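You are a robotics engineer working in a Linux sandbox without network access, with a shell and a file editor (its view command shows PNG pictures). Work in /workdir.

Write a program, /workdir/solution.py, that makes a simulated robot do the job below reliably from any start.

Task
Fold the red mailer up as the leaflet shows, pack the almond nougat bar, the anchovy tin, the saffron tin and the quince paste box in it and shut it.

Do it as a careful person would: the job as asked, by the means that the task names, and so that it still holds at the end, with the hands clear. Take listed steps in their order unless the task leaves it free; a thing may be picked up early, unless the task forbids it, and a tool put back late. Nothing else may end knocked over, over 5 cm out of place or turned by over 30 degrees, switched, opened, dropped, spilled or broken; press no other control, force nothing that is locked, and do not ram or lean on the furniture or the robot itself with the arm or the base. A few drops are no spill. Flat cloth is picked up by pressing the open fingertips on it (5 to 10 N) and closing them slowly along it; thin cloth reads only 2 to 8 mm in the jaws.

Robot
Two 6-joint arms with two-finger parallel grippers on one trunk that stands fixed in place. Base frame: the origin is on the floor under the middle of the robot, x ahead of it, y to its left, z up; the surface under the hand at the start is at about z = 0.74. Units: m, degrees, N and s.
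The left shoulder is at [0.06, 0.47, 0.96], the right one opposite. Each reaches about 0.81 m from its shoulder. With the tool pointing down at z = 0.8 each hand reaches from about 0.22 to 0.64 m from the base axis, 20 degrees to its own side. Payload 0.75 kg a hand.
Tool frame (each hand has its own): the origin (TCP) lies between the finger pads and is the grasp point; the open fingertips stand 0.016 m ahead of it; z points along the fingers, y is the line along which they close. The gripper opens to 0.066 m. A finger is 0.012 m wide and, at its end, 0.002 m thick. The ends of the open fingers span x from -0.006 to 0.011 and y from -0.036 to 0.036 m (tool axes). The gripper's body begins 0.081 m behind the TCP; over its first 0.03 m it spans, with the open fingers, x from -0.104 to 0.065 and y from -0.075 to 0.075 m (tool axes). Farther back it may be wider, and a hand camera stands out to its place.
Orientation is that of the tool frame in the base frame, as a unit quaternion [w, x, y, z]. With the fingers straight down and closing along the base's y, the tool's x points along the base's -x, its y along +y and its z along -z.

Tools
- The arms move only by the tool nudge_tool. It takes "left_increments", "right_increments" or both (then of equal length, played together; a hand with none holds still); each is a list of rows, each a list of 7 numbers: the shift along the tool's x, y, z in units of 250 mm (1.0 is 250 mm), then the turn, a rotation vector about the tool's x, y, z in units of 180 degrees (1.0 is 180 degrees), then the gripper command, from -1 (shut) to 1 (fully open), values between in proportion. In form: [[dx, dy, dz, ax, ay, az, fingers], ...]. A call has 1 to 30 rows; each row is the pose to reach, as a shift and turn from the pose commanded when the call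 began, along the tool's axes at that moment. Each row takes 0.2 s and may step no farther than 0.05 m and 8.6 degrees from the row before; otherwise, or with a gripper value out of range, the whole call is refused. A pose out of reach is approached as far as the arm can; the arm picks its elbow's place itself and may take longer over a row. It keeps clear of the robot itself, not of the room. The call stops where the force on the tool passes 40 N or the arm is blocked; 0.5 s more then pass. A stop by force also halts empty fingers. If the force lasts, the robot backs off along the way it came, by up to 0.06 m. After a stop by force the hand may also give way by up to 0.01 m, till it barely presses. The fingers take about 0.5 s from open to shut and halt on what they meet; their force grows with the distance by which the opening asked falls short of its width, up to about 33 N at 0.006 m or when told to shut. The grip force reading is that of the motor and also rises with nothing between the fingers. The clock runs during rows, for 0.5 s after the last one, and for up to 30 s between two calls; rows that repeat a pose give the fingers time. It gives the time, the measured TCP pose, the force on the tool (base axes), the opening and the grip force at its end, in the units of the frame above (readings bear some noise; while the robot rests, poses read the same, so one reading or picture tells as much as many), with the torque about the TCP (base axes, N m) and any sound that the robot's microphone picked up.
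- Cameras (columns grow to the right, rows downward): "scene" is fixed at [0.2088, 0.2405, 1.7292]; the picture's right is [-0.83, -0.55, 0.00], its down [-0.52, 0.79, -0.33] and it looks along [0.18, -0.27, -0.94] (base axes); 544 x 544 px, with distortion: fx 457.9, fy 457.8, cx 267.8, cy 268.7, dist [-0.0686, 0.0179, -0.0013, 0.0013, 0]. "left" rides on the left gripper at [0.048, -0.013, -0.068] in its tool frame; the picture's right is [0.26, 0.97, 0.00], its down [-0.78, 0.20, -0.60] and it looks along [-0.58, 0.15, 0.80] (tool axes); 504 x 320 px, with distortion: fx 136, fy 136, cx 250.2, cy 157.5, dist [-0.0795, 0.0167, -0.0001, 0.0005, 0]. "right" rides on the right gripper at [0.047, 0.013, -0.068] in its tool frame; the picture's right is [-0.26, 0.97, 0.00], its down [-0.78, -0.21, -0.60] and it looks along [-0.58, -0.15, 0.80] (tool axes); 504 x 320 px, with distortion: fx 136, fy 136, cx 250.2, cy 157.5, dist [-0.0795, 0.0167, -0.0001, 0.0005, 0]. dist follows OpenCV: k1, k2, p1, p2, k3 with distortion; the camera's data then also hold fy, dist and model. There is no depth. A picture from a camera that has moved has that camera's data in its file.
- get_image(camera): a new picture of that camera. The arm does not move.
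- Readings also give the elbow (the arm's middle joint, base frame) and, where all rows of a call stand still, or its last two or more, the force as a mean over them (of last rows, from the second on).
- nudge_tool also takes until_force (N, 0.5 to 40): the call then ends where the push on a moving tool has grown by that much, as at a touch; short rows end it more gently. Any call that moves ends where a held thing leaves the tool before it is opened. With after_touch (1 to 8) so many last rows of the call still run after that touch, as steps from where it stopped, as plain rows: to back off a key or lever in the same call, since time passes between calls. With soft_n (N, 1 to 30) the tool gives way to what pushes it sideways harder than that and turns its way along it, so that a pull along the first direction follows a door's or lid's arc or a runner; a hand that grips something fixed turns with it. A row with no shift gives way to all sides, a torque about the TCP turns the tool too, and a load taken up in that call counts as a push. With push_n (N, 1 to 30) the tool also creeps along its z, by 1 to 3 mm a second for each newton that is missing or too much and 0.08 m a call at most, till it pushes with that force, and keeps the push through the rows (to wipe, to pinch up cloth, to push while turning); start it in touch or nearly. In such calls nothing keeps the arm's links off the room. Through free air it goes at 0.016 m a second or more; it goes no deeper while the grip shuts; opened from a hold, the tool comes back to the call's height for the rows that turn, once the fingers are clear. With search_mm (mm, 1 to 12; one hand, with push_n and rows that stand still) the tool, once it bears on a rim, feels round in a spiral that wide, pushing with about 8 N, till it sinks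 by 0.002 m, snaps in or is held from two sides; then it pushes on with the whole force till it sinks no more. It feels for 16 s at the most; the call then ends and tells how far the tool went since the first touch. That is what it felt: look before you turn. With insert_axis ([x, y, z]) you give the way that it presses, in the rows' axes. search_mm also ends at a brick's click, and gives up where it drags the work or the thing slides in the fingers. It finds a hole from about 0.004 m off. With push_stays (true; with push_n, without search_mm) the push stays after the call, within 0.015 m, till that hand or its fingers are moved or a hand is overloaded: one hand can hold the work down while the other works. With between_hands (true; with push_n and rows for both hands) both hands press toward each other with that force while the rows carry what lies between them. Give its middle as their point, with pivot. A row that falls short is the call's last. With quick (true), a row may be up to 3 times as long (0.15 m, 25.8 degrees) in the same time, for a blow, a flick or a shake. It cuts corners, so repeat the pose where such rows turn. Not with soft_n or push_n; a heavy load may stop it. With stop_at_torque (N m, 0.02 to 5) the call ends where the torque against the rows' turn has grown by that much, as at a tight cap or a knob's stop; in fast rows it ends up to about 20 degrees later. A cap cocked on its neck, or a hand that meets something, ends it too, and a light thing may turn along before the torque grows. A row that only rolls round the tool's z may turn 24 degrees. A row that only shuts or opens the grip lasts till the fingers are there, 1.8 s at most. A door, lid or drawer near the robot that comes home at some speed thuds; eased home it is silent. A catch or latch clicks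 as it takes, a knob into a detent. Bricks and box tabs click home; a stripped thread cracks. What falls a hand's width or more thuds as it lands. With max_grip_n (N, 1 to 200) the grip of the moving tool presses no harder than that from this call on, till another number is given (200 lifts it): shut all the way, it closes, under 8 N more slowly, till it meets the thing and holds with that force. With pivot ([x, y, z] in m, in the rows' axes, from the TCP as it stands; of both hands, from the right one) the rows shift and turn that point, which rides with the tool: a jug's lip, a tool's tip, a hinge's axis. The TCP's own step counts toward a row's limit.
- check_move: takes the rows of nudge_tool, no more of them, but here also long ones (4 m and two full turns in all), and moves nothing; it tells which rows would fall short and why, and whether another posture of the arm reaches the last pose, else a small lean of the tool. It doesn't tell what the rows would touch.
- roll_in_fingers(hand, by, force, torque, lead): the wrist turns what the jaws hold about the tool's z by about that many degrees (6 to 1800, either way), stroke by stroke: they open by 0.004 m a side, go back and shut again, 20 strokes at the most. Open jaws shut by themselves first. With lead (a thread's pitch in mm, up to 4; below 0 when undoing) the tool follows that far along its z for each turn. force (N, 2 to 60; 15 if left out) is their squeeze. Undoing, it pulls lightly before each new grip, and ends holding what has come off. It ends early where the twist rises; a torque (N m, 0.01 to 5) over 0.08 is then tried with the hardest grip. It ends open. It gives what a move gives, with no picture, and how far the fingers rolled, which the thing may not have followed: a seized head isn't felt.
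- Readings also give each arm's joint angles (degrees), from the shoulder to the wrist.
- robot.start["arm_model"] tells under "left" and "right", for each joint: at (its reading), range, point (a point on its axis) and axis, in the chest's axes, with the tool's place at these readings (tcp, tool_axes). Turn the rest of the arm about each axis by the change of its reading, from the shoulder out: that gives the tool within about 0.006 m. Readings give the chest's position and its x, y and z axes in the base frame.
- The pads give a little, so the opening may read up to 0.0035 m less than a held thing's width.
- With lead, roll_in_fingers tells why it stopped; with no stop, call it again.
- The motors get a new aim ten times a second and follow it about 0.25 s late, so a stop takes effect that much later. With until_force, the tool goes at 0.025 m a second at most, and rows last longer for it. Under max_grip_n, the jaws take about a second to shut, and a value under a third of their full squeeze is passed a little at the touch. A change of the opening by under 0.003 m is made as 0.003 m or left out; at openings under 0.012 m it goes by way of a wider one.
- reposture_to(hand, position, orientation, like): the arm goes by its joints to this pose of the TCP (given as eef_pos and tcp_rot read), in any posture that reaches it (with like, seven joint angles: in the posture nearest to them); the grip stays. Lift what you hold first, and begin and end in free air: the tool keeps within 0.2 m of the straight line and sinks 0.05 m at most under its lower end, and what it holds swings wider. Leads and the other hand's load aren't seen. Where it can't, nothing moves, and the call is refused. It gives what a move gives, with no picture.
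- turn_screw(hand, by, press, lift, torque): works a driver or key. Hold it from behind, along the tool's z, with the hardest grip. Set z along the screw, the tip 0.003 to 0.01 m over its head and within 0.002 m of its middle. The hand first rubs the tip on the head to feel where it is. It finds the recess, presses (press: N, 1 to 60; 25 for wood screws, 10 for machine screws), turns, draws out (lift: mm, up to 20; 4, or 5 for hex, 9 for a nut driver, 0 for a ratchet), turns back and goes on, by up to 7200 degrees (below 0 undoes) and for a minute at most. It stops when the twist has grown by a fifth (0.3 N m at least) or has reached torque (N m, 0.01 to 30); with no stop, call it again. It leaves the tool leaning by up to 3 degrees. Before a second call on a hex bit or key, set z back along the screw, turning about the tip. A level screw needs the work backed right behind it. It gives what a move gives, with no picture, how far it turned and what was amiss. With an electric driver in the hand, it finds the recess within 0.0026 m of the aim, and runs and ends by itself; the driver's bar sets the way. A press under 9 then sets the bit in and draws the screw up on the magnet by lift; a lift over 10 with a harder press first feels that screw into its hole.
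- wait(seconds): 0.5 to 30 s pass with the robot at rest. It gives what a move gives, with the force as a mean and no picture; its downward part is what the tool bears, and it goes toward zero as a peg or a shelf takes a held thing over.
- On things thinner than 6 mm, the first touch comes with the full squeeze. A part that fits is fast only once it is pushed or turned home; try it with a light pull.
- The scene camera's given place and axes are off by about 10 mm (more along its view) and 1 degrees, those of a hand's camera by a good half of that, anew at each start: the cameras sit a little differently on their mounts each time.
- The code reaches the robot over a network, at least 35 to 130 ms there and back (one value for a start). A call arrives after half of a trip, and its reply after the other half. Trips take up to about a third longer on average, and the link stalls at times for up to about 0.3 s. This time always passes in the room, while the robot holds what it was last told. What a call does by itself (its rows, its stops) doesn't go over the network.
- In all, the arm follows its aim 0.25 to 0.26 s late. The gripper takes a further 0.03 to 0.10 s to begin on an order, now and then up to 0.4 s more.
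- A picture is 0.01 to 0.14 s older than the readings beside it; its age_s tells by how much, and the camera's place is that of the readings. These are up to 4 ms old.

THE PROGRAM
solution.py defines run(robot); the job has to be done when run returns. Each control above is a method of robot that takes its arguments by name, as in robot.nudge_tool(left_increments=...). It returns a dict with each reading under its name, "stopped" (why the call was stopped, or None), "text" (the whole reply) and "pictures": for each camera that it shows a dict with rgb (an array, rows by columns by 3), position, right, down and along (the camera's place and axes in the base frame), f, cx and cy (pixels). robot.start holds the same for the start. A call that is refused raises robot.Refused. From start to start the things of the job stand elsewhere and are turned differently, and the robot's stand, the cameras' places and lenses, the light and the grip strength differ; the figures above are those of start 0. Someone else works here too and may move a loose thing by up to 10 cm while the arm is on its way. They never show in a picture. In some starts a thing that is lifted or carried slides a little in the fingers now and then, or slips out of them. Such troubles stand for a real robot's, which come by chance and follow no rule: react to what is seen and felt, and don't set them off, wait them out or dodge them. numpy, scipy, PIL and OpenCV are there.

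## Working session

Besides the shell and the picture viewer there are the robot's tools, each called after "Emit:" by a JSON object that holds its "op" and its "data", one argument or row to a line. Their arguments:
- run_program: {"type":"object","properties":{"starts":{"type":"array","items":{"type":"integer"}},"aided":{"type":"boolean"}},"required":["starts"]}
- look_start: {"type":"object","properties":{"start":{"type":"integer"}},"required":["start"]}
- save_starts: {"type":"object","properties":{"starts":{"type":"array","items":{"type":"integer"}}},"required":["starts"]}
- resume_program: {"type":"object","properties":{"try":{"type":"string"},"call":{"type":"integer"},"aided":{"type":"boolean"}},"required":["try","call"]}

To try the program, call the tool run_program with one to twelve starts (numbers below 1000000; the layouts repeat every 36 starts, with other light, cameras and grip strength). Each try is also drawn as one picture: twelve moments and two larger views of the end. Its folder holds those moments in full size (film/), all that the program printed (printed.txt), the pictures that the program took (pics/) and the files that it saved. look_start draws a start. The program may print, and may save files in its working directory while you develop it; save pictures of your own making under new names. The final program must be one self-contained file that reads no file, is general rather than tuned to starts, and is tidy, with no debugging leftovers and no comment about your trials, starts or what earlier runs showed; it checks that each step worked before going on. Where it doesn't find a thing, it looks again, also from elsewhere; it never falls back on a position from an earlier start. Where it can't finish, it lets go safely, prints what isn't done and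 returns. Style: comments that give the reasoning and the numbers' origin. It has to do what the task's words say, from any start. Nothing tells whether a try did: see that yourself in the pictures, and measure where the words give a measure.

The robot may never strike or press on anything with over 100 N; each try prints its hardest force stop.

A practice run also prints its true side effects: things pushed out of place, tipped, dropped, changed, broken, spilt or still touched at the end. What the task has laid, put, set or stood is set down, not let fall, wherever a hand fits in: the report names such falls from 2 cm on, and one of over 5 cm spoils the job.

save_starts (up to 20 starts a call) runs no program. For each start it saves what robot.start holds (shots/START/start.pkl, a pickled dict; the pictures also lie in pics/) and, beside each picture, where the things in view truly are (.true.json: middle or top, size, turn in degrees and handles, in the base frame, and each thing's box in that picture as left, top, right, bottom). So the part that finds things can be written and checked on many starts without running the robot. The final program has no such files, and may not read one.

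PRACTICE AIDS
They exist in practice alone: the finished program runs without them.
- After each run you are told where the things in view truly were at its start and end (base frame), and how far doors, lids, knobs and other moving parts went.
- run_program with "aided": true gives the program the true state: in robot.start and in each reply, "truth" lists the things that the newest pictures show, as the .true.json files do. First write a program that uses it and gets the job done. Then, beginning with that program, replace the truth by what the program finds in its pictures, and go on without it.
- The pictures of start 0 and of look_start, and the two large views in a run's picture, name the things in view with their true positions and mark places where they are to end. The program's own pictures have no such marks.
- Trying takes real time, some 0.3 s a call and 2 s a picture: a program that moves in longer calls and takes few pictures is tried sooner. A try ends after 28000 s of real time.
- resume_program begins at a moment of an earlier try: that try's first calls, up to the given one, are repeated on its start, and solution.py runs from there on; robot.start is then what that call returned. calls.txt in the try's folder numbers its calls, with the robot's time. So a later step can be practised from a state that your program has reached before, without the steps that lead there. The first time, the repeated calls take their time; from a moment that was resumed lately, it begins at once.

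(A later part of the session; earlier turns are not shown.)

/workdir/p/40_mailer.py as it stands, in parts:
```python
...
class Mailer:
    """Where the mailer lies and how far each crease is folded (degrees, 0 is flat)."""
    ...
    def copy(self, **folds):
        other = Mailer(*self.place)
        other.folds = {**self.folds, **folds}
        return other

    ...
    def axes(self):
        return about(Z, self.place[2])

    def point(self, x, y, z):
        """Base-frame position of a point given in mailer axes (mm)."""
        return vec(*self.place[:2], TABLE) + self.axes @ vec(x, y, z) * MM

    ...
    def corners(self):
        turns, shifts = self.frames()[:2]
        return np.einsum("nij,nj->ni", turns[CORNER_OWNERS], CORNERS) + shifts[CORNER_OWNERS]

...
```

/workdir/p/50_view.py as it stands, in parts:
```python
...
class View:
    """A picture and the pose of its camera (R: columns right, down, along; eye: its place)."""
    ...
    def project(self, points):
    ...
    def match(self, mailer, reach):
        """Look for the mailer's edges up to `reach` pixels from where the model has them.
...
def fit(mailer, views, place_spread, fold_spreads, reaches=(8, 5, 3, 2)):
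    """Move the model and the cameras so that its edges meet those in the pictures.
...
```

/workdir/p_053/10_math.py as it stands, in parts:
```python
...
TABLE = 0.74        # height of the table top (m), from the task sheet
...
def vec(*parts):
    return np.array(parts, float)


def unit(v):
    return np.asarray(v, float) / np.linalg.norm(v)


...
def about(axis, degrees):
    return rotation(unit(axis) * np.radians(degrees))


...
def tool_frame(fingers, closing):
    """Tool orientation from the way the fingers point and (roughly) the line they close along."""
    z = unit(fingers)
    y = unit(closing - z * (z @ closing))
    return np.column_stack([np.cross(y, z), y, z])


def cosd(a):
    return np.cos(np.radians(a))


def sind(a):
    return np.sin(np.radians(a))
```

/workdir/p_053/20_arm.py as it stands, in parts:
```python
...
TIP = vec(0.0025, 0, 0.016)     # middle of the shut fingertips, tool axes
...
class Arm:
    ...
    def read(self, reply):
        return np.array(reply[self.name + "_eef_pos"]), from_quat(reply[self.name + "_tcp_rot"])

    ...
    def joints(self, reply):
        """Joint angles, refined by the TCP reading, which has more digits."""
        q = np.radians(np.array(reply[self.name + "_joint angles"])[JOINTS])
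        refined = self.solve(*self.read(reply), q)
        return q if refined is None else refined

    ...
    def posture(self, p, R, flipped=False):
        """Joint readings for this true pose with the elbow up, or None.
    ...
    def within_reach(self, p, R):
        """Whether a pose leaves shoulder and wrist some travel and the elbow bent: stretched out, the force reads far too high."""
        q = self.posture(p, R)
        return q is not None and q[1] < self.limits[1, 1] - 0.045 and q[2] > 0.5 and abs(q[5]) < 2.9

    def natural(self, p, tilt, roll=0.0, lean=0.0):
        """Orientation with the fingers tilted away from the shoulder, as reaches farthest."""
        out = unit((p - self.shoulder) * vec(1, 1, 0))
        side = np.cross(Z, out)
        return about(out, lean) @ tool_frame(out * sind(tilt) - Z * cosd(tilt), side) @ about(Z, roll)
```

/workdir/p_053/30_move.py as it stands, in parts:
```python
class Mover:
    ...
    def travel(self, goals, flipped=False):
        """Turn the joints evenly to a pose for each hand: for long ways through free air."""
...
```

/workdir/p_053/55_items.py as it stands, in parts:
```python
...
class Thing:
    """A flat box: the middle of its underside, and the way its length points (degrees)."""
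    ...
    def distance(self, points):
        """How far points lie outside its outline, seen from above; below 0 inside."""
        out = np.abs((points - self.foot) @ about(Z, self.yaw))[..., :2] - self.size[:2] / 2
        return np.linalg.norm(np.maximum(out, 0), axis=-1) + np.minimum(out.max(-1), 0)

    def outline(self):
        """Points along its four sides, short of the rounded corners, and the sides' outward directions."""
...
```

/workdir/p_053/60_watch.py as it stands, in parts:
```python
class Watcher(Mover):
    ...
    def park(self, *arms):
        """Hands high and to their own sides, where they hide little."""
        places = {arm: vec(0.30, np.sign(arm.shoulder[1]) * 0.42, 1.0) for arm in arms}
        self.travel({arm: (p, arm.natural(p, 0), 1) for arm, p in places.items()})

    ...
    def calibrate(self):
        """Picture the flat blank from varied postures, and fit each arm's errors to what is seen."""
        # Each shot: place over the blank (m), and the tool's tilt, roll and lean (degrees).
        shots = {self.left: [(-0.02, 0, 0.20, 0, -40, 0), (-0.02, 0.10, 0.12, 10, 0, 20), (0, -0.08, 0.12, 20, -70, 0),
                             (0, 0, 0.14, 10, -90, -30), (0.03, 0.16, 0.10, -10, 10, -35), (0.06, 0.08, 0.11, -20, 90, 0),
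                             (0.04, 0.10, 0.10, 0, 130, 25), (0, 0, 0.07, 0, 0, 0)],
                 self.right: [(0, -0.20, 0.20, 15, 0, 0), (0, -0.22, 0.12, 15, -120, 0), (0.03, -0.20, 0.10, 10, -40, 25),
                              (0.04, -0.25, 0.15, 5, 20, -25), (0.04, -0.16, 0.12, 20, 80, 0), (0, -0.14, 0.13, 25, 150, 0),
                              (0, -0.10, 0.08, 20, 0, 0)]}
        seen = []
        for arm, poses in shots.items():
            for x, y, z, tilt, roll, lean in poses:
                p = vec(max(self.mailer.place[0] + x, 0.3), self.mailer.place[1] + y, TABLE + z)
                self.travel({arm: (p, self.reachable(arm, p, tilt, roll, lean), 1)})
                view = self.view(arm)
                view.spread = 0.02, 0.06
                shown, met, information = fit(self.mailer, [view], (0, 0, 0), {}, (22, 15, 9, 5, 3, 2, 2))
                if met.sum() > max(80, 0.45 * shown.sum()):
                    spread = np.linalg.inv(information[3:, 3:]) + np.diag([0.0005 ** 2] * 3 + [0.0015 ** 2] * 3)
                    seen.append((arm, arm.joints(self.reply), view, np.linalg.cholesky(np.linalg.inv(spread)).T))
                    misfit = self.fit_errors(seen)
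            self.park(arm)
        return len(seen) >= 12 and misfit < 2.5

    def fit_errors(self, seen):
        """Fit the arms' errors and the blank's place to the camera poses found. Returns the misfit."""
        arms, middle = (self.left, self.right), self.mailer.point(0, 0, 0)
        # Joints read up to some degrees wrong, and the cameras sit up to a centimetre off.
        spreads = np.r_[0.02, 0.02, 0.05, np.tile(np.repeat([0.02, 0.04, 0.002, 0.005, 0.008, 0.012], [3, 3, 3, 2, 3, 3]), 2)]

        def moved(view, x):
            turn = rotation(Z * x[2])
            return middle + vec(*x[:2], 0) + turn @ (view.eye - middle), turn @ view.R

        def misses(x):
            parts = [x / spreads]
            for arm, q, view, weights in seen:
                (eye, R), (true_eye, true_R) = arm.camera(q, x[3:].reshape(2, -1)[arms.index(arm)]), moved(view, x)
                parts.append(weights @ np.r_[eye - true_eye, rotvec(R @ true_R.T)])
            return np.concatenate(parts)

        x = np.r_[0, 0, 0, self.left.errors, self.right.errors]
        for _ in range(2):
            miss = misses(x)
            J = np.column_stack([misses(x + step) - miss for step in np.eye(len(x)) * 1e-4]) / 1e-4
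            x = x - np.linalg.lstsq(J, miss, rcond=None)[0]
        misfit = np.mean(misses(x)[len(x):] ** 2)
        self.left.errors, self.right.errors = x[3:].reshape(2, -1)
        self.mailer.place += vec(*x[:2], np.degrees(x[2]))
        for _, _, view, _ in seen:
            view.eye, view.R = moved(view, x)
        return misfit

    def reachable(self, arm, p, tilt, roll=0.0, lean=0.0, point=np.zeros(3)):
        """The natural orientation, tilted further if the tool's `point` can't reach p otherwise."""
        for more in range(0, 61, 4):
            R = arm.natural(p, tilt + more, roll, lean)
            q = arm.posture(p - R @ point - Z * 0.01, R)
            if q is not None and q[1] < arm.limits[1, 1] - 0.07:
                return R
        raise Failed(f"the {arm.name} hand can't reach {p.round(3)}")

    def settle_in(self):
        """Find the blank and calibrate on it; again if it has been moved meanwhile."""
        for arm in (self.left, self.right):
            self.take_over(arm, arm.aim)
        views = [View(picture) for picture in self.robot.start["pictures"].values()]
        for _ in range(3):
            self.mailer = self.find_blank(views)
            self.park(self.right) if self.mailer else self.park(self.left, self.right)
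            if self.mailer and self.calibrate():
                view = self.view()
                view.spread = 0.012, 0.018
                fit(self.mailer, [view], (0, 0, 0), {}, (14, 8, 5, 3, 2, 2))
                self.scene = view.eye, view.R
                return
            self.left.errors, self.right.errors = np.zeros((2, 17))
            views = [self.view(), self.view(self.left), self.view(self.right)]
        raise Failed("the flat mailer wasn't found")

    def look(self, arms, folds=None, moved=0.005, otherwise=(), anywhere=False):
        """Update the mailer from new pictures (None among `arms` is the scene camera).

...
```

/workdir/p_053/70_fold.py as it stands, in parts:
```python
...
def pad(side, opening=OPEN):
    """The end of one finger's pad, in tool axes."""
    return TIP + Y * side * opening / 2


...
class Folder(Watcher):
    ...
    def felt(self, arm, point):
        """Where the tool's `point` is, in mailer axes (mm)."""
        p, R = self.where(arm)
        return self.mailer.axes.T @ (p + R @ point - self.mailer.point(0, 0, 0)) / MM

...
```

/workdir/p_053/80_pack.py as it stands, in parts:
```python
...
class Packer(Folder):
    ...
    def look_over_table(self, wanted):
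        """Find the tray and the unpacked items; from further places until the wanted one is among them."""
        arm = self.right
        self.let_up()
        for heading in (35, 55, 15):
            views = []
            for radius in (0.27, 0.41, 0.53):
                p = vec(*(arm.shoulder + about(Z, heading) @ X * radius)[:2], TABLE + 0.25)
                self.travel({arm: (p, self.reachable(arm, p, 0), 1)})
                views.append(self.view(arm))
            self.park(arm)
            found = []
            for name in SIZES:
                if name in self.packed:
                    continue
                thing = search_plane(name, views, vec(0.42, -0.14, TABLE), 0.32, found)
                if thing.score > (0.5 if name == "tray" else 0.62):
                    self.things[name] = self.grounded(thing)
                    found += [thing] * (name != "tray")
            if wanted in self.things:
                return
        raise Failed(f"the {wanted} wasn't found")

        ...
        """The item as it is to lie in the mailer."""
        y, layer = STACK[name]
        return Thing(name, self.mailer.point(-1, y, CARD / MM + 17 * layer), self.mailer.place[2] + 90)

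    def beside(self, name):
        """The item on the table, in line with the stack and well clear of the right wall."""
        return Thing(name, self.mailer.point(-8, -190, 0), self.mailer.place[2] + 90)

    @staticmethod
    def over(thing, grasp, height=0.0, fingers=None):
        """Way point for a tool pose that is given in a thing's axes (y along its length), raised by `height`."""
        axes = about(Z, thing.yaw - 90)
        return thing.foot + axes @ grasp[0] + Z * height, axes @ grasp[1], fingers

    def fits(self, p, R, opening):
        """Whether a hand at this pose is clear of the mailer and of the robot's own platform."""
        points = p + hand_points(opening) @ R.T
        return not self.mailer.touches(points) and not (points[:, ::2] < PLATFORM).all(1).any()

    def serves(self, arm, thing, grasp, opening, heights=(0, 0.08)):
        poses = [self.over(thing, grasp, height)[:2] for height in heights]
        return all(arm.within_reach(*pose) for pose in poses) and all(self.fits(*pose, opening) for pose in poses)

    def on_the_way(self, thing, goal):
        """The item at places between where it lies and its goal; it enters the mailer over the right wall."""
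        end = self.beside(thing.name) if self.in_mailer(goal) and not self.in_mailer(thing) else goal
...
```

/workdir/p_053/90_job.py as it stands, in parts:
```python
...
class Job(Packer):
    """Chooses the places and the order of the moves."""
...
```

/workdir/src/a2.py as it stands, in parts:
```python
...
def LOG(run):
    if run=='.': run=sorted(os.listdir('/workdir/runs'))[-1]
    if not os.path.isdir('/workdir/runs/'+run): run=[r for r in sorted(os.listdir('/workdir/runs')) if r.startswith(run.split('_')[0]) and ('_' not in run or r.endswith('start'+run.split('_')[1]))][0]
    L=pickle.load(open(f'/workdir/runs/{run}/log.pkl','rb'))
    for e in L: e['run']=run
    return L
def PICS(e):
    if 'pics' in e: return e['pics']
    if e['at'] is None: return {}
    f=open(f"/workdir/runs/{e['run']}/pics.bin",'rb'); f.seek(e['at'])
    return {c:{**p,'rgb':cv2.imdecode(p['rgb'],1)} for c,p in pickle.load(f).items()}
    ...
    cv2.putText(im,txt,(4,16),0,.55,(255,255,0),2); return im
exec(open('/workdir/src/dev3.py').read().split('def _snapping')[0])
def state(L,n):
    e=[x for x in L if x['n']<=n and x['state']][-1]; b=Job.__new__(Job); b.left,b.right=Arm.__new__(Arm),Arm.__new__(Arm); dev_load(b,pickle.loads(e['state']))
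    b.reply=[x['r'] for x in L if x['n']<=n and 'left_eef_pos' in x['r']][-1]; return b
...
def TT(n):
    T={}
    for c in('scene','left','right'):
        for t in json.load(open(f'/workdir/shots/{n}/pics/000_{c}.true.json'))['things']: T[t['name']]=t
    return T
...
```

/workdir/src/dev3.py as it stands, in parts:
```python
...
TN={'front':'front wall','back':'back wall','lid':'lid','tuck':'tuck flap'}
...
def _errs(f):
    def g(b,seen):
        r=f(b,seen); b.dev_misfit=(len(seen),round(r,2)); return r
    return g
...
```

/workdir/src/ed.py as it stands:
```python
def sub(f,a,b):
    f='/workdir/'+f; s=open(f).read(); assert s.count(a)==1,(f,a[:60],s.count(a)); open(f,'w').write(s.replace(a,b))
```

View /workdir/v/a.png

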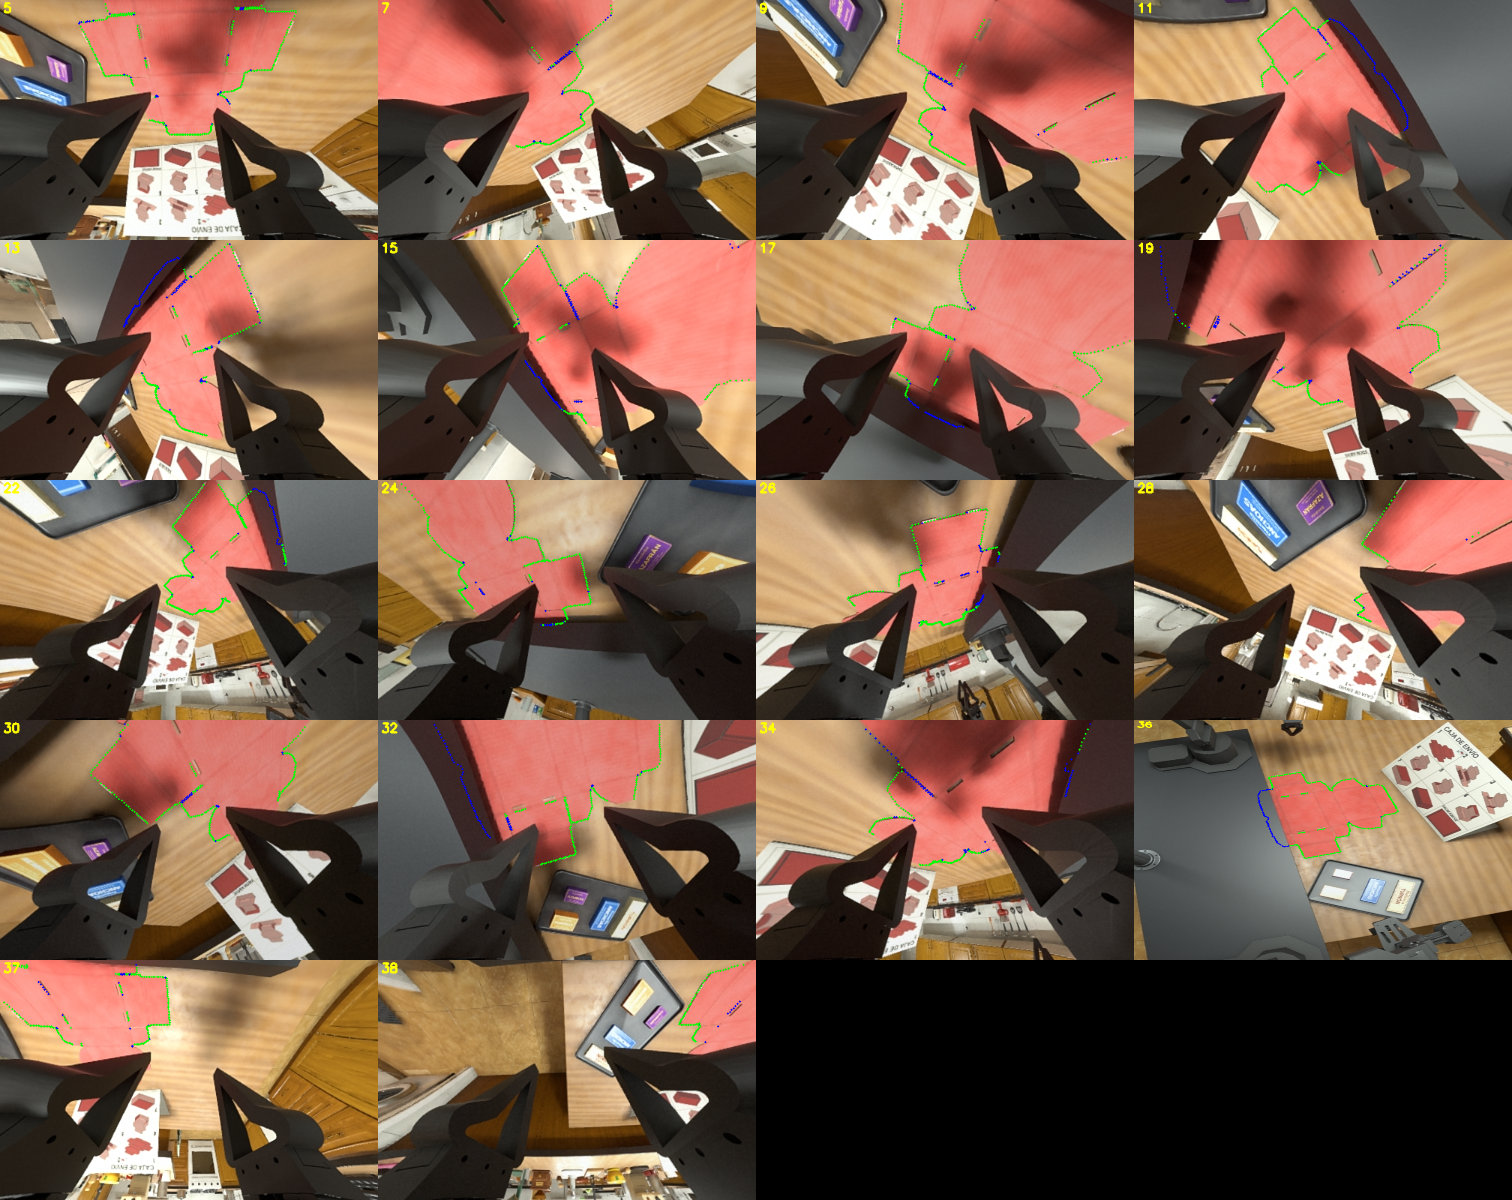

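```bash
cd /workdir && python3 - <<'EOF'
exec(open('/workdir/src/ed.py').read())
f='p/60_watch.py'
sub(f,'''                p = vec(max(self.mailer.place[0] + x, 0.3), self.mailer.place[1] + y, TABLE + z)
                self.travel({arm: (p, self.reachable(arm, p, tilt, roll, lean), 1)})
                view = self.view(arm)
                view.spread = 0.02, 0.06
                shown, met, information = fit(self.mailer, [view], (0, 0, 0), {}, (22, 15, 9, 5, 3, 2, 2))
                if met.sum() > max(80, 0.45 * shown.sum()):
                    spread = np.linalg.inv(information[3:, 3:]) + np.diag([0.0005 ** 2] * 3 + [0.0015 ** 2] * 3)
                    seen.append((arm, arm.joints(self.reply), view, np.linalg.cholesky(np.linalg.inv(spread)).T))
                    misfit = self.fit_errors(seen)
            self.park(arm)
        return len(seen) >= 12 and misfit < 2.5

    def fit_errors(self, seen):
        """Fit the arms' errors and the blank's place to the camera poses found. Returns the misfit."""
''','''                p = vec(max(self.mailer.place[0] + x, 0.3), self.mailer.place[1] + y, TABLE + z)
                self.travel({arm: (*self.reachable(arm, p, tilt, roll, lean), 1)})
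                view = self.view(arm)
                rough = sum(shot[0] is arm for shot in seen) < 3
                view.spread = (0.02, 0.06) if rough else (0.008, 0.025)
                shown, met, information = fit(self.mailer, [view], (0, 0, 0), {}, (22, 15) * rough + (12, 9, 5, 3, 2, 2))
                if met.sum() > max(80, 0.45 * shown.sum()):
                    spread = np.linalg.inv(information[3:, 3:]) + np.diag([0.0005 ** 2] * 3 + [0.0015 ** 2] * 3)
                    seen.append((arm, arm.joints(self.reply), view, np.linalg.cholesky(np.linalg.inv(spread)).T))
                    # A shot that the others don't bear out has matched the wrong edges.
                    while (misfits := self.fit_errors(seen)).max() > 4 and len(seen) > 1:
                        del seen[misfits.argmax()]
            self.park(arm)
        return all(sum(shot[0] is arm for shot in seen) >= 5 for arm in shots)

    def fit_errors(self, seen):
        """Fit the arms' errors and the blank's place to the camera poses found. Returns each shot's misfit (about 1 at best)."""
''')
sub(f,"misfit = np.mean(misses(x)[len(x):] ** 2)","misfits = np.mean(misses(x)[len(x):].reshape(-1, 6) ** 2, axis=1)")
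sub(f,"        return misfit\n","        return misfits\n")
sub(f,'''    def reachable(self, arm, p, tilt, roll=0.0, lean=0.0, point=np.zeros(3)):
        """The natural orientation, tilted further if the tool's `point` can't reach p otherwise."""
        for more in range(0, 61, 4):
            R = arm.natural(p, tilt + more, roll, lean)
            q = arm.posture(p - R @ point - Z * 0.01, R)
            if q is not None and q[1] < arm.limits[1, 1] - 0.07:
                return R
''','''    @staticmethod
    def reachable(arm, p, tilt, roll=0.0, lean=0.0):
        """A pose to look from: at p with the natural orientation, but tilted further or nearer if it has to be."""
        for nearer in np.arange(0, 0.2, 0.02):
            at = p + unit((arm.shoulder - p) * vec(1, 1, 0)) * nearer
            for more in range(0, 41, 4):
                R = arm.natural(at, tilt + more, roll, lean)
                if arm.within_reach(at - Z * 0.01, R) and arm.within_reach(at, R):
                    return at, R
''')
sub('p/80_pack.py',"self.travel({arm: (p, self.reachable(arm, p, 0), 1)})","self.travel({arm: (*self.reachable(arm, p, 0), 1)})")
sub(f,'''            if self.mailer and self.calibrate():
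                view = self.view()
                view.spread = 0.012, 0.018
                fit(self.mailer, [view], (0, 0, 0), {}, (14, 8, 5, 3, 2, 2))
                self.scene = view.eye, view.R
                return
            self.left.errors, self.right.errors = np.zeros((2, 17))
            views = [self.view(), self.view(self.left), self.view(self.right)]
''','''            if self.mailer and self.calibrate():
                # The scene camera's pose is fitted to its pictures from before and after: they agree unless the blank has moved.
                pair = views[0], self.view()
                for view in pair:
                    view.spread = 0.012, 0.018
                    fit(self.mailer, [view], (0, 0, 0), {}, (14, 8, 5, 3, 2, 2))
                if np.abs(np.subtract(*(view.project(self.mailer.corners()) for view in pair))).mean() < 1.5:
                    self.scene = view.eye, view.R
                    return
            self.left.errors, self.right.errors = np.zeros((2, 17))
            views = [self.view(), self.view(self.left), self.view(self.right)]
''')
sub(f,'views = [View(picture) for picture in self.robot.start["pictures"].values()]','views = [View(self.robot.start["pictures"][name]) for name in ("scene", "left", "right")]')
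sub('src/dev3.py',"b.dev_misfit=(len(seen),round(r,2))","b.dev_misfit=(len(seen),round(float(r.mean()),2),round(float(r.max()),2))")
EOF
grep -n "reachable" p/*.py dry.py
cat > src/a63.py <<'EOF'
exec(open('/workdir/src/a2.py').read())
def one(run):
    L=LOG(run); gi=iter([e for e in L if e['kind']=='get_image']); st={**L[0]['r'],'pictures':PICS(L[0])}
    class Rb:
        start=st
        def get_image(s,camera):
            e=next(gi); assert e['kw']['camera']==camera,(e['n'],camera); b.reply=[x['r'] for x in L if x['n']<=e['n'] and 'left_eef_pos' in x['r']][-1]; s.n=e['n']; return dict(pictures=PICS(e))
    b=Job(Rb()); b.travel=b.take_over=lambda *a,**k:None; log=[]
    fe=b.fit_errors
    def g(seen): r=fe(seen); log.append(r); return r
    b.fit_errors=g
    try: b.settle_in()
    except (AssertionError,StopIteration) as e: return f'{run} again {e} {[len(r) for r in log][:18]}'
    m=[e for e in L if e['n']==b.robot.n][0]['T']['red mailer']; old=state(L,b.robot.n+1)
    q=b.left.posture(b.mailer.point(0,100,30),tool_frame(-Z,Y))
    v0,v1=View(st['pictures']['scene']),None; v0.spread=.012,.018; sh,met,_=fit(b.mailer,[v0],(0,0,0),{},(14,8,5,3,2,2)); v1=copy.copy(v0); v1.eye,v1.R=b.scene
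    return f"{run} n {len(log[-1])} mean {log[-1].mean():.2f} max {max(r.max() for r in log):.1f} err {(b.mailer.place[:2]-m['centre'][:2])*1e3} scene {np.abs(v0.project(b.mailer.corners())-v1.project(b.mailer.corners())).mean():.2f} met {met.sum():.0f}"
from multiprocessing import Pool
cv2.setNumThreads(1)
with Pool(2) as P:
    for r in P.imap(one,[r for r in sorted(os.listdir('/workdir/runs')) if r.startswith(('045','046','053'))]): print(r)
EOF
export OMP_NUM_THREADS=1 OPENBLAS_NUM_THREADS=1; time python3 src/a63.py
```

```text
p/60_watch.py:63:                self.travel({arm: (*self.reachable(arm, p, tilt, roll, lean), 1)})
p/60_watch.py:107:    def reachable(arm, p, tilt, roll=0.0, lean=0.0):
p/80_pack.py:43:                self.travel({arm: (*self.reachable(arm, p, 0), 1)})
045_start36 n 14 mean 0.54 max 2.2 err [ 7.  -0.4] scene 0.11 met 325
045_start38 n 15 mean 0.76 max 1.9 err [ 7.24 -0.75] scene 0.13 met 301
045_start41 n 14 mean 0.48 max 2.5 err [ 2.29 -2.94] scene 0.11 met 337
045_start42 n 15 mean 0.72 max 3.0 err [3.34 4.82] scene 0.10 met 277
045_start43 n 14 mean 0.45 max 18.2 err [-3.98  2.03] scene 0.03 met 289
045_start45 n 15 mean 0.54 max 1.2 err [ 3.83 -2.13] scene 0.07 met 276
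045_start46 n 14 mean 0.78 max 1.8 err [0.39 2.63] scene 0.10 met 316
045_start49 n 14 mean 0.46 max 1.7 err [ 2.53 -3.6 ] scene 0.04 met 322
046_start102 n 14 mean 0.65 max 2.6 err [6.12 1.09] scene 0.02 met 291
046_start72 n 14 mean 0.35 max 1.6 err [6.89 0.14] scene 0.03 met 292
046_start74 n 15 mean 0.53 max 1.3 err [ 5.98 -1.96] scene 0.04 met 290
046_start78 n 14 mean 0.55 max 4.1 err [4.12 5.1 ] scene 0.19 met 252
046_start79 n 14 mean 0.30 max 13.3 err [-3.51  1.99] scene 0.06 met 231
046_start82 n 15 mean 0.50 max 1.3 err [-1.16  3.17] scene 0.08 met 291
046_start85 n 14 mean 0.52 max 1.9 err [ 2.16 -3.1 ] scene 0.06 met 343
046_start87 n 13 mean 0.77 max 4.3 err [ 3.56 -1.14] scene 0.06 met 328
046_start90 n 15 mean 0.61 max 1.1 err [-6.99  1.69] scene 0.08 met 192
046_start97 n 13 mean 0.38 max 9.1 err [-7.78  1.83] scene 0.11 met 190
053_start108 n 14 mean 0.48 max 1.8 err [ 6.92 -0.02] scene 0.12 met 283
053_start110 n 15 mean 0.55 max 1.5 err [ 5.84 -1.15] scene 0.07 met 291
053_start114 n 15 mean 0.78 max 2.1 err [4.77 4.3 ] scene 0.08 met 329
053_start115 n 13 mean 0.42 max 31.0 err [-3.16  2.12] scene 0.10 met 268
053_start118 n 15 mean 0.38 max 0.9 err [-1.05  2.58] scene 0.09 met 315
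053_start120 n 15 mean 0.66 max 1.9 err [2.14 0.29] scene 0.06 met 292
053_start121 n 14 mean 0.44 max 1.0 err [ 1.85 -2.92] scene 0.04 met 303
053_start123 n 14 mean 0.52 max 2.0 err [ 3.73 -2.42] scene 0.08 met 401
053_start126 n 15 mean 0.88 max 2.6 err [-6.09  2.24] scene 0.10 met 329
053_start133 n 14 mean 0.74 max 3.6 err [-7.11  1.66] scene 0.11 met 197
053_start135 n 14 mean 0.65 max 1.7 err [ 4.49 -3.78] scene 0.06 met 319
053_start139 again  [1, 2, 3, 4, 5, 6, 7, 8]
real	3m31.117s
user	6m49.073s
sys	0m6.961s
```

```bash
cd /workdir && cat > /tmp/t.py <<'EOF'
exec(open('/workdir/src/a45.py').read())
import re
for run in sorted(os.listdir('/workdir/runs')):
    if not run.startswith('053'): continue
    L=LOG(run); by={e['n']:e for e in L}
    for line in open(f'/workdir/runs/{run}/dev.txt'):
        m=re.match(r' >(\d+) roll_flap (\w+)',line)
        if m:
            n=int(m[1]); row=[]
            for k in range(n+3,n+8):
                if k not in by or by[k]['kind']!='nudge_tool': break
                r=by[k]['r']; b=state(L,k); F=b.mailer.axes.T@np.array(r['left_wrist_force']); w=r['left_grip_width']
                row.append(f"w{w*1e3:.0f} F{F[0]:.0f},{F[1]:.0f},{F[2]:.0f} z{b.felt(b.left,pad(-1,w))[2]:.0f}{'C' if r.get('heard') else ''}{' STOP' if r['stopped'] else ''}")
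            q=by[min(n+4,L[-1]['n'])]['r'].get('left_joint angles')
            print(run[9:],n,m[2][0],b.mailer.place.round(2),np.round(q)[[1,3,4,5]].astype(int) if q else '',' | '.join(row))
EOF
python3 /tmp/t.py; grep -h STOP runs/053*/dev.txt | grep -v "left the tool" | cut -c1-140
```

```text
108 183 l [ 0.42  0.17 -6.1 ] [ 21 123 -26  22] w42 F-3,3,5 z31 | w9 F-0,0,4 z33 | w12 F0,0,3 z33 | w9 F-2,0,2 z24C STOP | w9 F1,1,1 z24 STOP
108 265 r [   0.42    0.09 -180.62] [42 81 -6 67] w42 F8,-8,3 z32 | w31 F2,-2,0 z29 STOP | w9 F-10,6,-6 z34 | w10 F-8,4,0 z36 | w10 F5,-5,12 z26
110 170 l [ 0.42  0.17 -3.52] [ 22 121 -29  24] w42 F-5,4,5 z33 | w12 F-0,-1,4 z33 | w13 F1,-2,-0 z33 STOP | w12 F7,-3,-4 z34 | w9 F0,1,5 z17C
110 252 r [   0.42    0.1  -181.98] [42 80 -9 67] w42 F7,-6,4 z32 | w29 F5,-4,1 z29 STOP | w8 F-10,5,-7 z35 | w11 F-1,1,0 z35 | w11 F12,-9,24 z33
114 170 l [ 0.42  0.28 -3.19] [ 16 133 -23  12] w42 F-4,4,6 z32 | w8 F5,0,1 z31 | w10 F-1,2,2 z31 | w9 F-2,-0,2 z29C STOP | w9 F-12,3,23 z24
114 252 r [   0.42    0.18 -182.44] [ 31 101   3  48] w42 F8,-5,5 z31 | w8 F2,-0,1 z33 | w8 F2,-1,0 z33 | w8 F3,-0,2 z33 STOP | w20 F-1,0,-6 z42
114 288 r [   0.42    0.18 -180.53] [ 30 101   3  48] w40 F9,-6,3 z37 | w8 F-8,3,-3 z37 | w9 F-5,2,0 z37 | w9 F8,-6,17 z28C | w26 F-10,1,-2 z153
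115 183 l [ 0.42  0.17 -3.5 ] [ 21 123 -26  19] w43 F-6,5,5 z33 | w8 F4,-4,2 z32 | w8 F1,-2,1 z32 | w8 F-1,1,1 z31 STOP | w20 F-1,-2,-7 z37
115 205 l [ 0.42  0.17 -3.69] [ 22 122 -26  19] w42 F-6,5,3 z36 | w8 F8,-5,0 z33C | w9 F6,-5,0 z34 | w8 F-11,6,23 z27 | w26 F0,-2,-6 z150
115 285 r [   0.42    0.09 -179.8 ] [36 89  4 52] w41 F8,-8,3 z32 | w8 F-3,3,1 z34 | w11 F-5,4,1 z34 | w12 F4,-4,22 z26 | w16 F-3,4,-7 z26
121 170 l [ 0.42  0.22 -7.21] [ 19 129 -26  16] w42 F-5,3,6 z32 | w8 F2,-3,-1 z31 | w8 F4,-3,-2 z31 | w9 F-5,1,15 z18C | w27 F-7,-3,1 z145
121 250 r [   0.41    0.11 -180.97] [35 93  0 52] w41 F9,-8,4 z31 | w13 F-7,6,0 z31 | w12 F-7,5,-1 z31 | w9 F3,-3,8 z16C | w26 F-10,4,-3 z146
123 182 l [ 0.42  0.18 -2.77] [ 21 124 -28  21] w42 F-5,4,6 z32 | w8 F4,-4,-1 z32 | w9 F3,-2,-0 z31 | w8 F-8,4,24 z22C | w26 F-0,-1,-6 z146
123 262 r [   0.41    0.1  -180.9 ] [36 92  2 53] w42 F9,-8,4 z32 | w12 F-7,3,0 z33 | w12 F-7,5,0 z33 | w12 F11,-10,30 z31 | w16 F1,-1,-6 z25
123 276 r [   0.41    0.1  -180.77] [36 92  2 53] w42 F9,-8,2 z30 | w8 F-11,7,-0 z27 | w10 F-7,3,-6 z28 | w9 F5,-4,9 z14 | w16 F1,1,-6 z27
123 295 r [   0.41    0.1  -180.41] [36 92  2 53] w42 F9,-7,2 z30 | w8 F-10,7,0 z27 | w9 F-7,6,1 z27 | w12 F-1,1,2 z9 | w16 F-4,2,-5 z29
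126 177 l [ 0.42  0.31 -4.89] [ 13 135   2   8] w42 F-1,1,2 z39 | w48 F-1,1,-6 z44 | w48 F-1,0,-6 z128 | w48 F-4,-3,0 z128 | w48 F-3,-2,0 z128
126 196 l [ 0.42  0.31 -4.92] [ 12 135   4   9] w42 F1,1,1 z41 | w49 F2,1,-5 z49 | w49 F0,1,-6 z129 | w49 F-7,-3,-0 z130 | w49 F-6,-3,0 z130
126 215 l [ 0.41  0.31 -4.54] [ 12 136   1   8] w42 F3,2,-0 z42 | w48 F-2,1,-5 z47 | w48 F1,2,-6 z128 | w48 F-6,-2,0 z129 | w48 F-6,-2,1 z129
133 194 l [ 0.42  0.17 -4.07] [ 21 123 -30  18] w42 F-3,4,4 z33 | w8 F2,-2,3 z32 | w12 F2,-2,-2 z32 | w8 F0,0,1 z29C STOP | w20 F2,-0,-5 z37
133 216 l [ 0.42  0.17 -4.82] [ 22 122 -28  18] w42 F-5,5,4 z36 | w8 F4,-4,-1 z33 | w9 F2,-2,-1 z33 | w9 F-11,4,22 z27 | w16 F5,-2,-4 z33
133 306 r [   0.42    0.1  -182.26] [37 88  0 51] w43 F7,-6,4 z34 | w13 F-7,6,-0 z34 | w12 F0,1,-0 z34 | w12 F9,-6,27 z30 | w16 F-3,3,-7 z28
135 206 l [ 0.42  0.17 -4.02] [ 22 122 -32  23] w41 F-5,4,5 z32 | w11 F1,-3,4 z33 | w10 F-1,0,3 z33 | w10 F-4,3,15 z18 | w16 F1,-0,-6 z25
135 297 r [   0.41    0.1  -181.84] [ 42  81 -12  67] w42 F9,-9,5 z32 | w31 F-0,1,0 z30 STOP | w12 F-6,5,-5 z37 | w12 F-10,7,-4 z37 | w12 F10,-7,24 z34
  STOP 258 stopped in row 11 (left hand): the force on the tool passed its limit at 40 N (the reading
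  STOP 189 stopped in row 10 (left hand): the force on the tool passed its limit at 40 N (the reading
  STOP 200 stopped in row 11 (left hand): the force on the tool passed its limit at 40 N (the reading
```

```bash
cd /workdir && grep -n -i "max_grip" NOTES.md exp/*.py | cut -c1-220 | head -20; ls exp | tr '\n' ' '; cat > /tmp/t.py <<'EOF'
exec(open('/workdir/src/a45.py').read())
import re
for run,n in(('053_115',183),('053_115',285),('053_123',262),('053_133',306),('053_135',206),('053_135',297),('053_110',252),('053_108',265),('053_121',250),('053_114',252)):
    L=LOG(run); by={e['n']:e for e in L}; row=[]; s='left' if n<240 else 'right'
    for k in range(n+4,n+17):
        if by[k]['kind']!='nudge_tool': break
        r=by[k]['r']; b=state(L,k); F=b.mailer.axes.T@np.array(r['left_wrist_force']); w=r['left_grip_width']; T=by[k]['T']; f=b.felt(b.left,pad(-1,w))
        row.append(f"w{w*1e3:.1f} g{r['left_gripper_force']:.0f} Fz{F[2]:.0f} y{abs(f[1]):.0f} z{f[2]:.0f} "+'/'.join(f"{T['red mailer '+TN[s+' '+x]]['now']:.0f}" for x in('outer','rim','inner'))+f"{' CLICK' if r.get('heard') else ''}{' STOP' if r['stopped'] else ''}")
        if r.get('heard'): break
    print(run,n,' | '.join(row))
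EOF
python3 /tmp/t.py
```

```text
all.py c1.py e1.py e2.py e3.py e4.py e5.py e6.py e7.py f1.py f2.py f3.py f4.py f5.py f6.py g1.py g2.py h1.py h2.py h3.py h4.py h5.py h6.py h7.py k1.py k2.py k3.py probe.py r1.py r2.py stepwise.py 053_115 183 w8.0 g33 Fz2 y92 z32 90/71/109 | w8.0 g33 Fz1 y92 z32 90/70/110 | w8.4 g33 Fz1 y92 z31 90/76/104 STOP | w20.3 g0 Fz-7 y84 z37 90/77/102 | w20.3 g0 Fz-7 y85 z129 90/77/102 | w20.3 g0 Fz-2 y166 z127 90/77/102 | w20.3 g0 Fz-2 y166 z127 90/77/102 | w20.3 g0 Fz-3 y166 z127 90/77/102 | w20.3 g0 Fz-2 y166 z128 90/77/102 | w20.3 g0 Fz-3 y166 z128 90/77/102 | w65.8 g0 Fz1 y167 z145 90/77/102
053_115 285 w8.4 g25 Fz1 y93 z34 90/69/111 | w11.2 g14 Fz1 y90 z34 90/70/104 | w11.5 g15 Fz22 y89 z26 90/69/106 | w15.7 g1 Fz-7 y87 z26 89/74/96 | w8.0 g26 Fz-1 y94 z30 90/66/114 | w8.8 g6 Fz-2 y93 z30 90/68/112 | w9.1 g6 Fz11 y93 z18 90/80/100 CLICK
053_123 262 w12.4 g30 Fz0 y89 z33 90/72/100 | w12.2 g20 Fz0 y90 z33 90/71/101 | w12.2 g20 Fz30 y89 z31 90/70/102 | w16.2 g0 Fz-6 y91 z25 90/70/105 | w8.1 g33 Fz-3 y94 z28 90/65/115 | w8.5 g9 Fz-3 y94 z29 90/65/115 | w8.9 g11 Fz16 y94 z20 90/80/100 CLICK
053_133 306 w12.8 g30 Fz-0 y88 z34 90/74/97 | w11.8 g19 Fz-0 y89 z34 90/71/102 | w11.5 g19 Fz27 y89 z30 90/70/104 | w15.8 g1 Fz-7 y86 z28 89/74/96 | w8.3 g22 Fz-1 y92 z29 90/68/112 | w8.3 g21 Fz0 y92 z29 90/68/112 | w8.5 g23 Fz26 y91 z27 90/78/102 | w15.5 g0 Fz-6 y88 z27 90/78/101 | w8.3 g26 Fz-0 y92 z28 90/74/106 | w8.6 g14 Fz-1 y92 z28 90/74/106 | w8.6 g17 Fz20 y92 z24 90/80/101 CLICK
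053_135 206 w11.3 g20 Fz4 y89 z33 90/70/105 | w9.7 g6 Fz3 y92 z33 90/69/109 | w9.8 g10 Fz15 y92 z18 90/69/109 | w16.0 g1 Fz-6 y91 z25 90/69/109 | w9.9 g3 Fz-0 y91 z28 90/69/109 STOP | w8.4 g22 Fz-6 y92 z31 90/70/110 | w9.0 g7 Fz-6 y91 z31 90/70/110 | w9.0 g10 Fz15 y92 z23 90/80/100 CLICK
053_135 297 w31.4 g0 Fz0 y75 z30 90/99/50 STOP | w12.3 g27 Fz-5 y90 z37 90/72/100 | w11.8 g17 Fz-4 y91 z37 90/70/102 | w11.9 g17 Fz24 y91 z34 90/70/103 | w14.7 g2 Fz-9 y89 z35 89/75/95 | w8.3 g21 Fz0 y95 z40 90/67/113 | w8.8 g7 Fz-0 y94 z40 90/68/112 | w9.0 g10 Fz15 y94 z29 90/80/100 CLICK
053_110 252 w28.8 g2 Fz1 y75 z29 90/99/52 STOP | w8.4 g28 Fz-7 y94 z35 90/70/110 | w11.0 g16 Fz0 y92 z35 90/70/104 | w11.0 g16 Fz24 y92 z33 90/69/106 | w16.3 g3 Fz0 y87 z36 89/71/96 | w8.4 g30 Fz-0 y93 z41 90/68/112 | w8.8 g8 Fz-1 y93 z41 90/70/110 | w9.0 g12 Fz18 y93 z31 90/80/101 CLICK
053_108 265 w31.2 g1 Fz0 y76 z29 89/98/53 STOP | w8.6 g23 Fz-6 y92 z34 90/69/111 | w9.7 g7 Fz0 y91 z36 90/69/109 | w9.7 g9 Fz12 y91 z26 90/69/110 | w16.4 g1 Fz-8 y86 z34 89/73/94 | w8.2 g32 Fz-0 y92 z39 90/68/112 | w8.6 g10 Fz-1 y92 z39 90/68/112 | w9.0 g10 Fz15 y92 z28 90/80/100 CLICK
053_121 250 w13.4 g27 Fz0 y87 z31 90/73/98 | w11.6 g18 Fz-1 y89 z31 90/70/105 | w9.2 g6 Fz8 y92 z16 90/81/99 CLICK
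053_114 252 w8.3 g30 Fz1 y94 z33 90/70/110 | w8.0 g33 Fz0 y94 z33 90/68/112 | w8.3 g33 Fz2 y94 z33 90/69/111 STOP | w19.8 g1 Fz-6 y86 z42 88/71/90 | w20.2 g2 Fz-6 y87 z131 88/69/87 | w20.2 g3 Fz-2 y168 z130 88/69/87 | w20.2 g2 Fz-2 y169 z130 88/69/87 | w20.2 g3 Fz-2 y169 z131 88/69/87 | w20.2 g3 Fz-2 y169 z131 88/69/87 | w20.2 g2 Fz-4 y169 z131 88/69/87 | w65.9 g0 Fz-1 y172 z149 51/54/64
```

```bash
cd /workdir && cat dry.py | head -80; cat > /tmp/t.py <<'EOF'
exec(open('/workdir/src/a2.py').read())
L=LOG('053_126'); b=state(L,177); b.locked=set()
def j5(place,lean):
    b.mailer.place=vec(*place); out=[]
    for tilt,y,z in((42,110,80),(32,90,75),(18,75,65),(5,65,50),(-6,68,40),(-12,78,35),(0,91,32)):
        R=about(Y,-lean)@tool_frame(-Y*sind(tilt)-Z*cosd(tilt),Y); p,R,_=b.at(vec(-17,y,z),R,pad(-1,0.03)); q=b.left.posture(p,R); out.append(np.degrees(q[4]))
    return min(out)
def hold(place):
    b.mailer.place=vec(*place)
    for tilt in range(5,56,5):
        p,R,_=b.at(vec(0,-185,2.6),tool_frame(Y*sind(tilt)-Z*cosd(tilt),-X),TIP+X*.003)
        if all(b.right.within_reach(p+Z*h,R) for h in(-.015,.05)): return tilt
for y in(.17,.22,.25,.275,.305,.33):
    print(y,[f"{x}: {j5((x,y,-4),20):.0f} h{hold((x,y,-4))}" for x in(.40,.42,.44,.46,.48)])
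for n in range(36):
    try: T=TT(n)
    except Exception: continue
    t=T['black treats tray']; tray=Thing('tray',vec(*t['centre'][:2],TABLE),t['yaw']+90); ymax=tray.outline()[0][...,1].max()
    def least(x):
        for y in np.arange(.1,.4,.005):
            m=Mailer(x,y,-4)
            if min(tray.distance(m.point(a,-223,0)) for a in range(-59,60,10))>.022: return y
    if ymax+.247>.24: print(n,round(ymax+.247,3),[round(least(x),3) for x in(.41,.46)],t['centre'],t['yaw'])
EOF
python3 /tmp/t.py
```

```text
#!/usr/bin/env python3
"""dry.py [-g|-w] START...: run the p/*.py program on a kinematic stand-in (catches reach errors and typos); -g prints all clearances, -w only the worrying ones"""
import sys,pickle,json,os,glob,types,numpy as np
S=types.ModuleType('S'); src=''.join(open(f).read() for f in sorted(glob.glob('/workdir/p/*.py'))); open('/tmp/drysol.py','w').write(src); exec(compile(src,'/tmp/drysol.py','exec'),S.__dict__)
W='-w' in sys.argv; G='-g' in sys.argv or W; args=[a for a in sys.argv[1:] if a[0]!='-']
S.pickle=pickle; S.short=lambda n:''.join(w[0] for w in n.split()).upper() if ' ' in n else n
exec(open('/workdir/src/col.py').read(),S.__dict__)
TRAYS=pickle.load(open('/workdir/src/trays.pkl','rb'))
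class Fake:
    class Refused(Exception): pass
    def __init__(s,n):
        s.start=pickle.load(open(f'/workdir/shots/{n}/start.pkl','rb')); s.T=T={}; s.n=n
        for c in('scene','left','right'):
            for t in json.load(open(f'/workdir/shots/{n}/pics/000_{c}.true.json'))['things']: T[t['name']]=t
        s.things={k:S.Thing(k,S.vec(*v[:2],.744 if k!='tray' else .74),v[2],1.) for k,v in TRAYS[n].items()}
        s.r=dict(s.start); s.r['stopped']=None; s.r['text']=''; s.r['heard']='click'; s.A={h:S.Arm(s.start,h) for h in('left','right')}; s.t=0; s.worst={}; s.calls=0; s.pics=0
    def put(s,h,p,R,q=None,f=1):
        a=s.A[h]; q=a.solve(p,R,a.aim if q is None else q); a.aim=q; a.commanded=(p,R); a.fingers=f
        s.r=dict(s.r); s.r[h+'_eef_pos']=list(p); s.r[h+'_tcp_rot']=S.to_quat(R); s.r[h+'_joint angles']=list(np.insert(np.degrees(q),2,0)); s.r['time']=s.t
        if G and p[2]<1.05 and s.b.mailer:
            for w in S.gaps(s.b.mailer,p,R,f,hand=1 if h=='left' else -1,limit=5).split():
                k,v=w.split(':'); s.worst[k]=min(s.worst.get(k,99),int(v))
            if p[2]<.86 and S.minx(p,R,f)<.19: s.worst['minx']=min(s.worst.get('minx',9),S.minx(p,R,f))
            if abs(q[4])<.12: s.worst['J5']=min(s.worst.get('J5',99),round(abs(np.degrees(q[4]))))
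            if q[2]<.47: s.worst['J3']=min(s.worst.get('J3',99),round(np.degrees(q[2])))
            o=s.A['left' if h=='right' else 'right']; P=lambda p,R,f,k:np.vstack(list(S.parts(f,k).values()))[::7]*S.MM@R.T+p
            if np.linalg.norm(o.commanded[0]-p)<.35:
                from scipy.spatial import cKDTree
                d=cKDTree(P(p,R,f,1 if h=='left' else -1)).query(P(*o.commanded,o.fingers,1 if h!='left' else -1))[0].min()*1e3
                if d<25: s.worst['hands']=min(s.worst.get('hands',99),round(d))
    def tell(s,h):
        fr=sys._getframe(); names=[]; trav=False
        while fr: 
            if fr.f_code.co_filename.endswith('drysol.py'):
                trav|=fr.f_code.co_name=='travel'
                if fr.f_code.co_name not in('g','go','play','run','main','travel','swing','turn_wrist_over','take_over','<lambda>','work'): names.append(f'{fr.f_code.co_name}:{fr.f_lineno}')
            fr=fr.f_back
        w={k:v for k,v in s.worst.items() if not(k[0]=='f' and 'table' in k and not trav)}
        if W and not trav: w={k:v for k,v in w.items() if k[:2] not in('f+','f-') and (k in('minx','J5','J3','hands') or v<-1)}
        if W and (sys._getframe(2).f_code.co_name=='play') and any('drag' in x or 'open_lid' in x or 'let_up' in x or 'press' in x for x in names[:2]) and not trav: w={k:v for k,v in w.items() if '/' not in k or 'table' in k}
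        if G and (w or not W): print(' ','T' if trav else ' ',names[:2][::-1],h,np.degrees(s.A[h.strip('*')].aim).round().astype(int).tolist(),' '.join(f'{k}:{v}' for k,v in w.items()))
        s.worst={}
    def nudge_tool(s,**k):
        s.calls+=1
        for h in s.A:
            rows=k.get(h+'_increments')
            if rows:
                p,R=s.A[h].commanded; assert len(rows)<=30
                for r in rows: r=np.array(r); s.put(h,p+R@r[:3]*.25,R@S.rotation(r[3:6]*np.pi),f=r[6])
                n=len(rows); s.r[h+'_grip_width']=max(.002,.033*(r[6]+1)); s.tell(h)
        s.t+=.2*n+.6; return s.r
    def reposture_to(s,hand,position,orientation,like=None):
        s.t+=2; s.calls+=1; s.put(hand,np.array(position),S.from_quat(orientation),np.radians(like)[S.JOINTS],s.A[hand].fingers); s.tell('*'+hand); return s.r
    def get_image(s,camera): s.pics+=1; return dict(pictures={camera:s.start['pictures'][camera]})
    def wait(s,seconds): s.t+=seconds; return s.r
def search(name,views,middle,half,taken=()):
    t=f.things[name]
    return S.Thing(name,t.foot if half>.1 else middle,t.yaw if half>.1 else sys._getframe(1).f_locals.get('thing',sys._getframe(1).f_locals.get('spot')).yaw,1.)
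S.search_plane=search; S.refine=lambda t,v:t; S.Job.check_grip=lambda b,a,t:None
S.Job.view=lambda b,arm=None:setattr(f,'pics',f.pics+1)
def look(b,arms,*a,**k): b.agreement=1; f.pics+=len(arms)
S.Job.look=look
def traced(name):
    g=getattr(S.Job,name)
    def h(b,*a,**k):
        if name in('drag','slide'): f.extra.append(name+str(a[-1].round(2).tolist() if name=='drag' else a[0][:3]))
        if '-g' in sys.argv: print(name,a)
        return g(b,*a,**k)
    setattr(S.Job,name,h)
for k in('drag','slide','crease','fold_wall','raise_flap','roll_flap','pack','open_lid','shut_lid','recover'): traced(k)
_pg=S.Job.plan
def plan(b,t):
    r=_pg(b,t)
    if r and sys._getframe(1).f_code.co_name=='pack': f.extra.append(f"{t.name[:3]}:{r[0].name[0]}{np.degrees(np.arccos(-r[1][1][2,2])):.0f}/{t.yaw-r[2](t.name).yaw:.0f}")
    return r
S.Job.plan=plan
os.chdir('/tmp')
for n in args:
    f=Fake(int(n)); m=f.T['red mailer']; f.extra=[]
    S.Job.settle_in=lambda b:(setattr(f,'b',b),setattr(b,"mailer",S.Mailer(*m["centre"][:2],m["yaw"]+90)),b.park(b.left,b.right))
0.17 ['0.4: 11 h5', '0.42: 13 h5', '0.44: 15 h5', '0.46: 17 h5', '0.48: 19 h10']
0.22 ['0.4: 12 h5', '0.42: 13 h10', '0.44: 15 h15', '0.46: 16 h20', '0.48: 18 h25']
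0.25 ['0.4: 10 h15', '0.42: 11 h20', '0.44: 13 h25', '0.46: 14 h30', '0.48: 16 h35']
0.275 ['0.4: 8 h20', '0.42: 9 h25', '0.44: 11 h30', '0.46: 13 h40', '0.48: 15 hNone']
0.305 ['0.4: 6 h30', '0.42: 8 h40', '0.44: 10 h45', '0.46: 12 hNone', '0.48: 14 hNone']
0.33 ['0.4: 5 h45', '0.42: 7 hNone', '0.44: 9 hNone', '0.46: 11 hNone', '0.48: 13 hNone']
6 0.276 [np.float64(0.28), np.float64(0.275)] [0.34, -0.134, 0.746] 23.0
10 0.252 [np.float64(0.215), np.float64(0.24)] [0.473, -0.135, 0.746] -60.0Traceback (most recent call last):
  File "/tmp/t.py", line 18, in <module>
    t=T['black treats tray']; tray=Thing('tray',vec(*t['centre'][:2],TABLE),t['yaw']+90); ymax=tray.outline()[0][...,1].max()
      ~^^^^^^^^^^^^^^^^^^^^^
KeyError: 'black treats tray'
```

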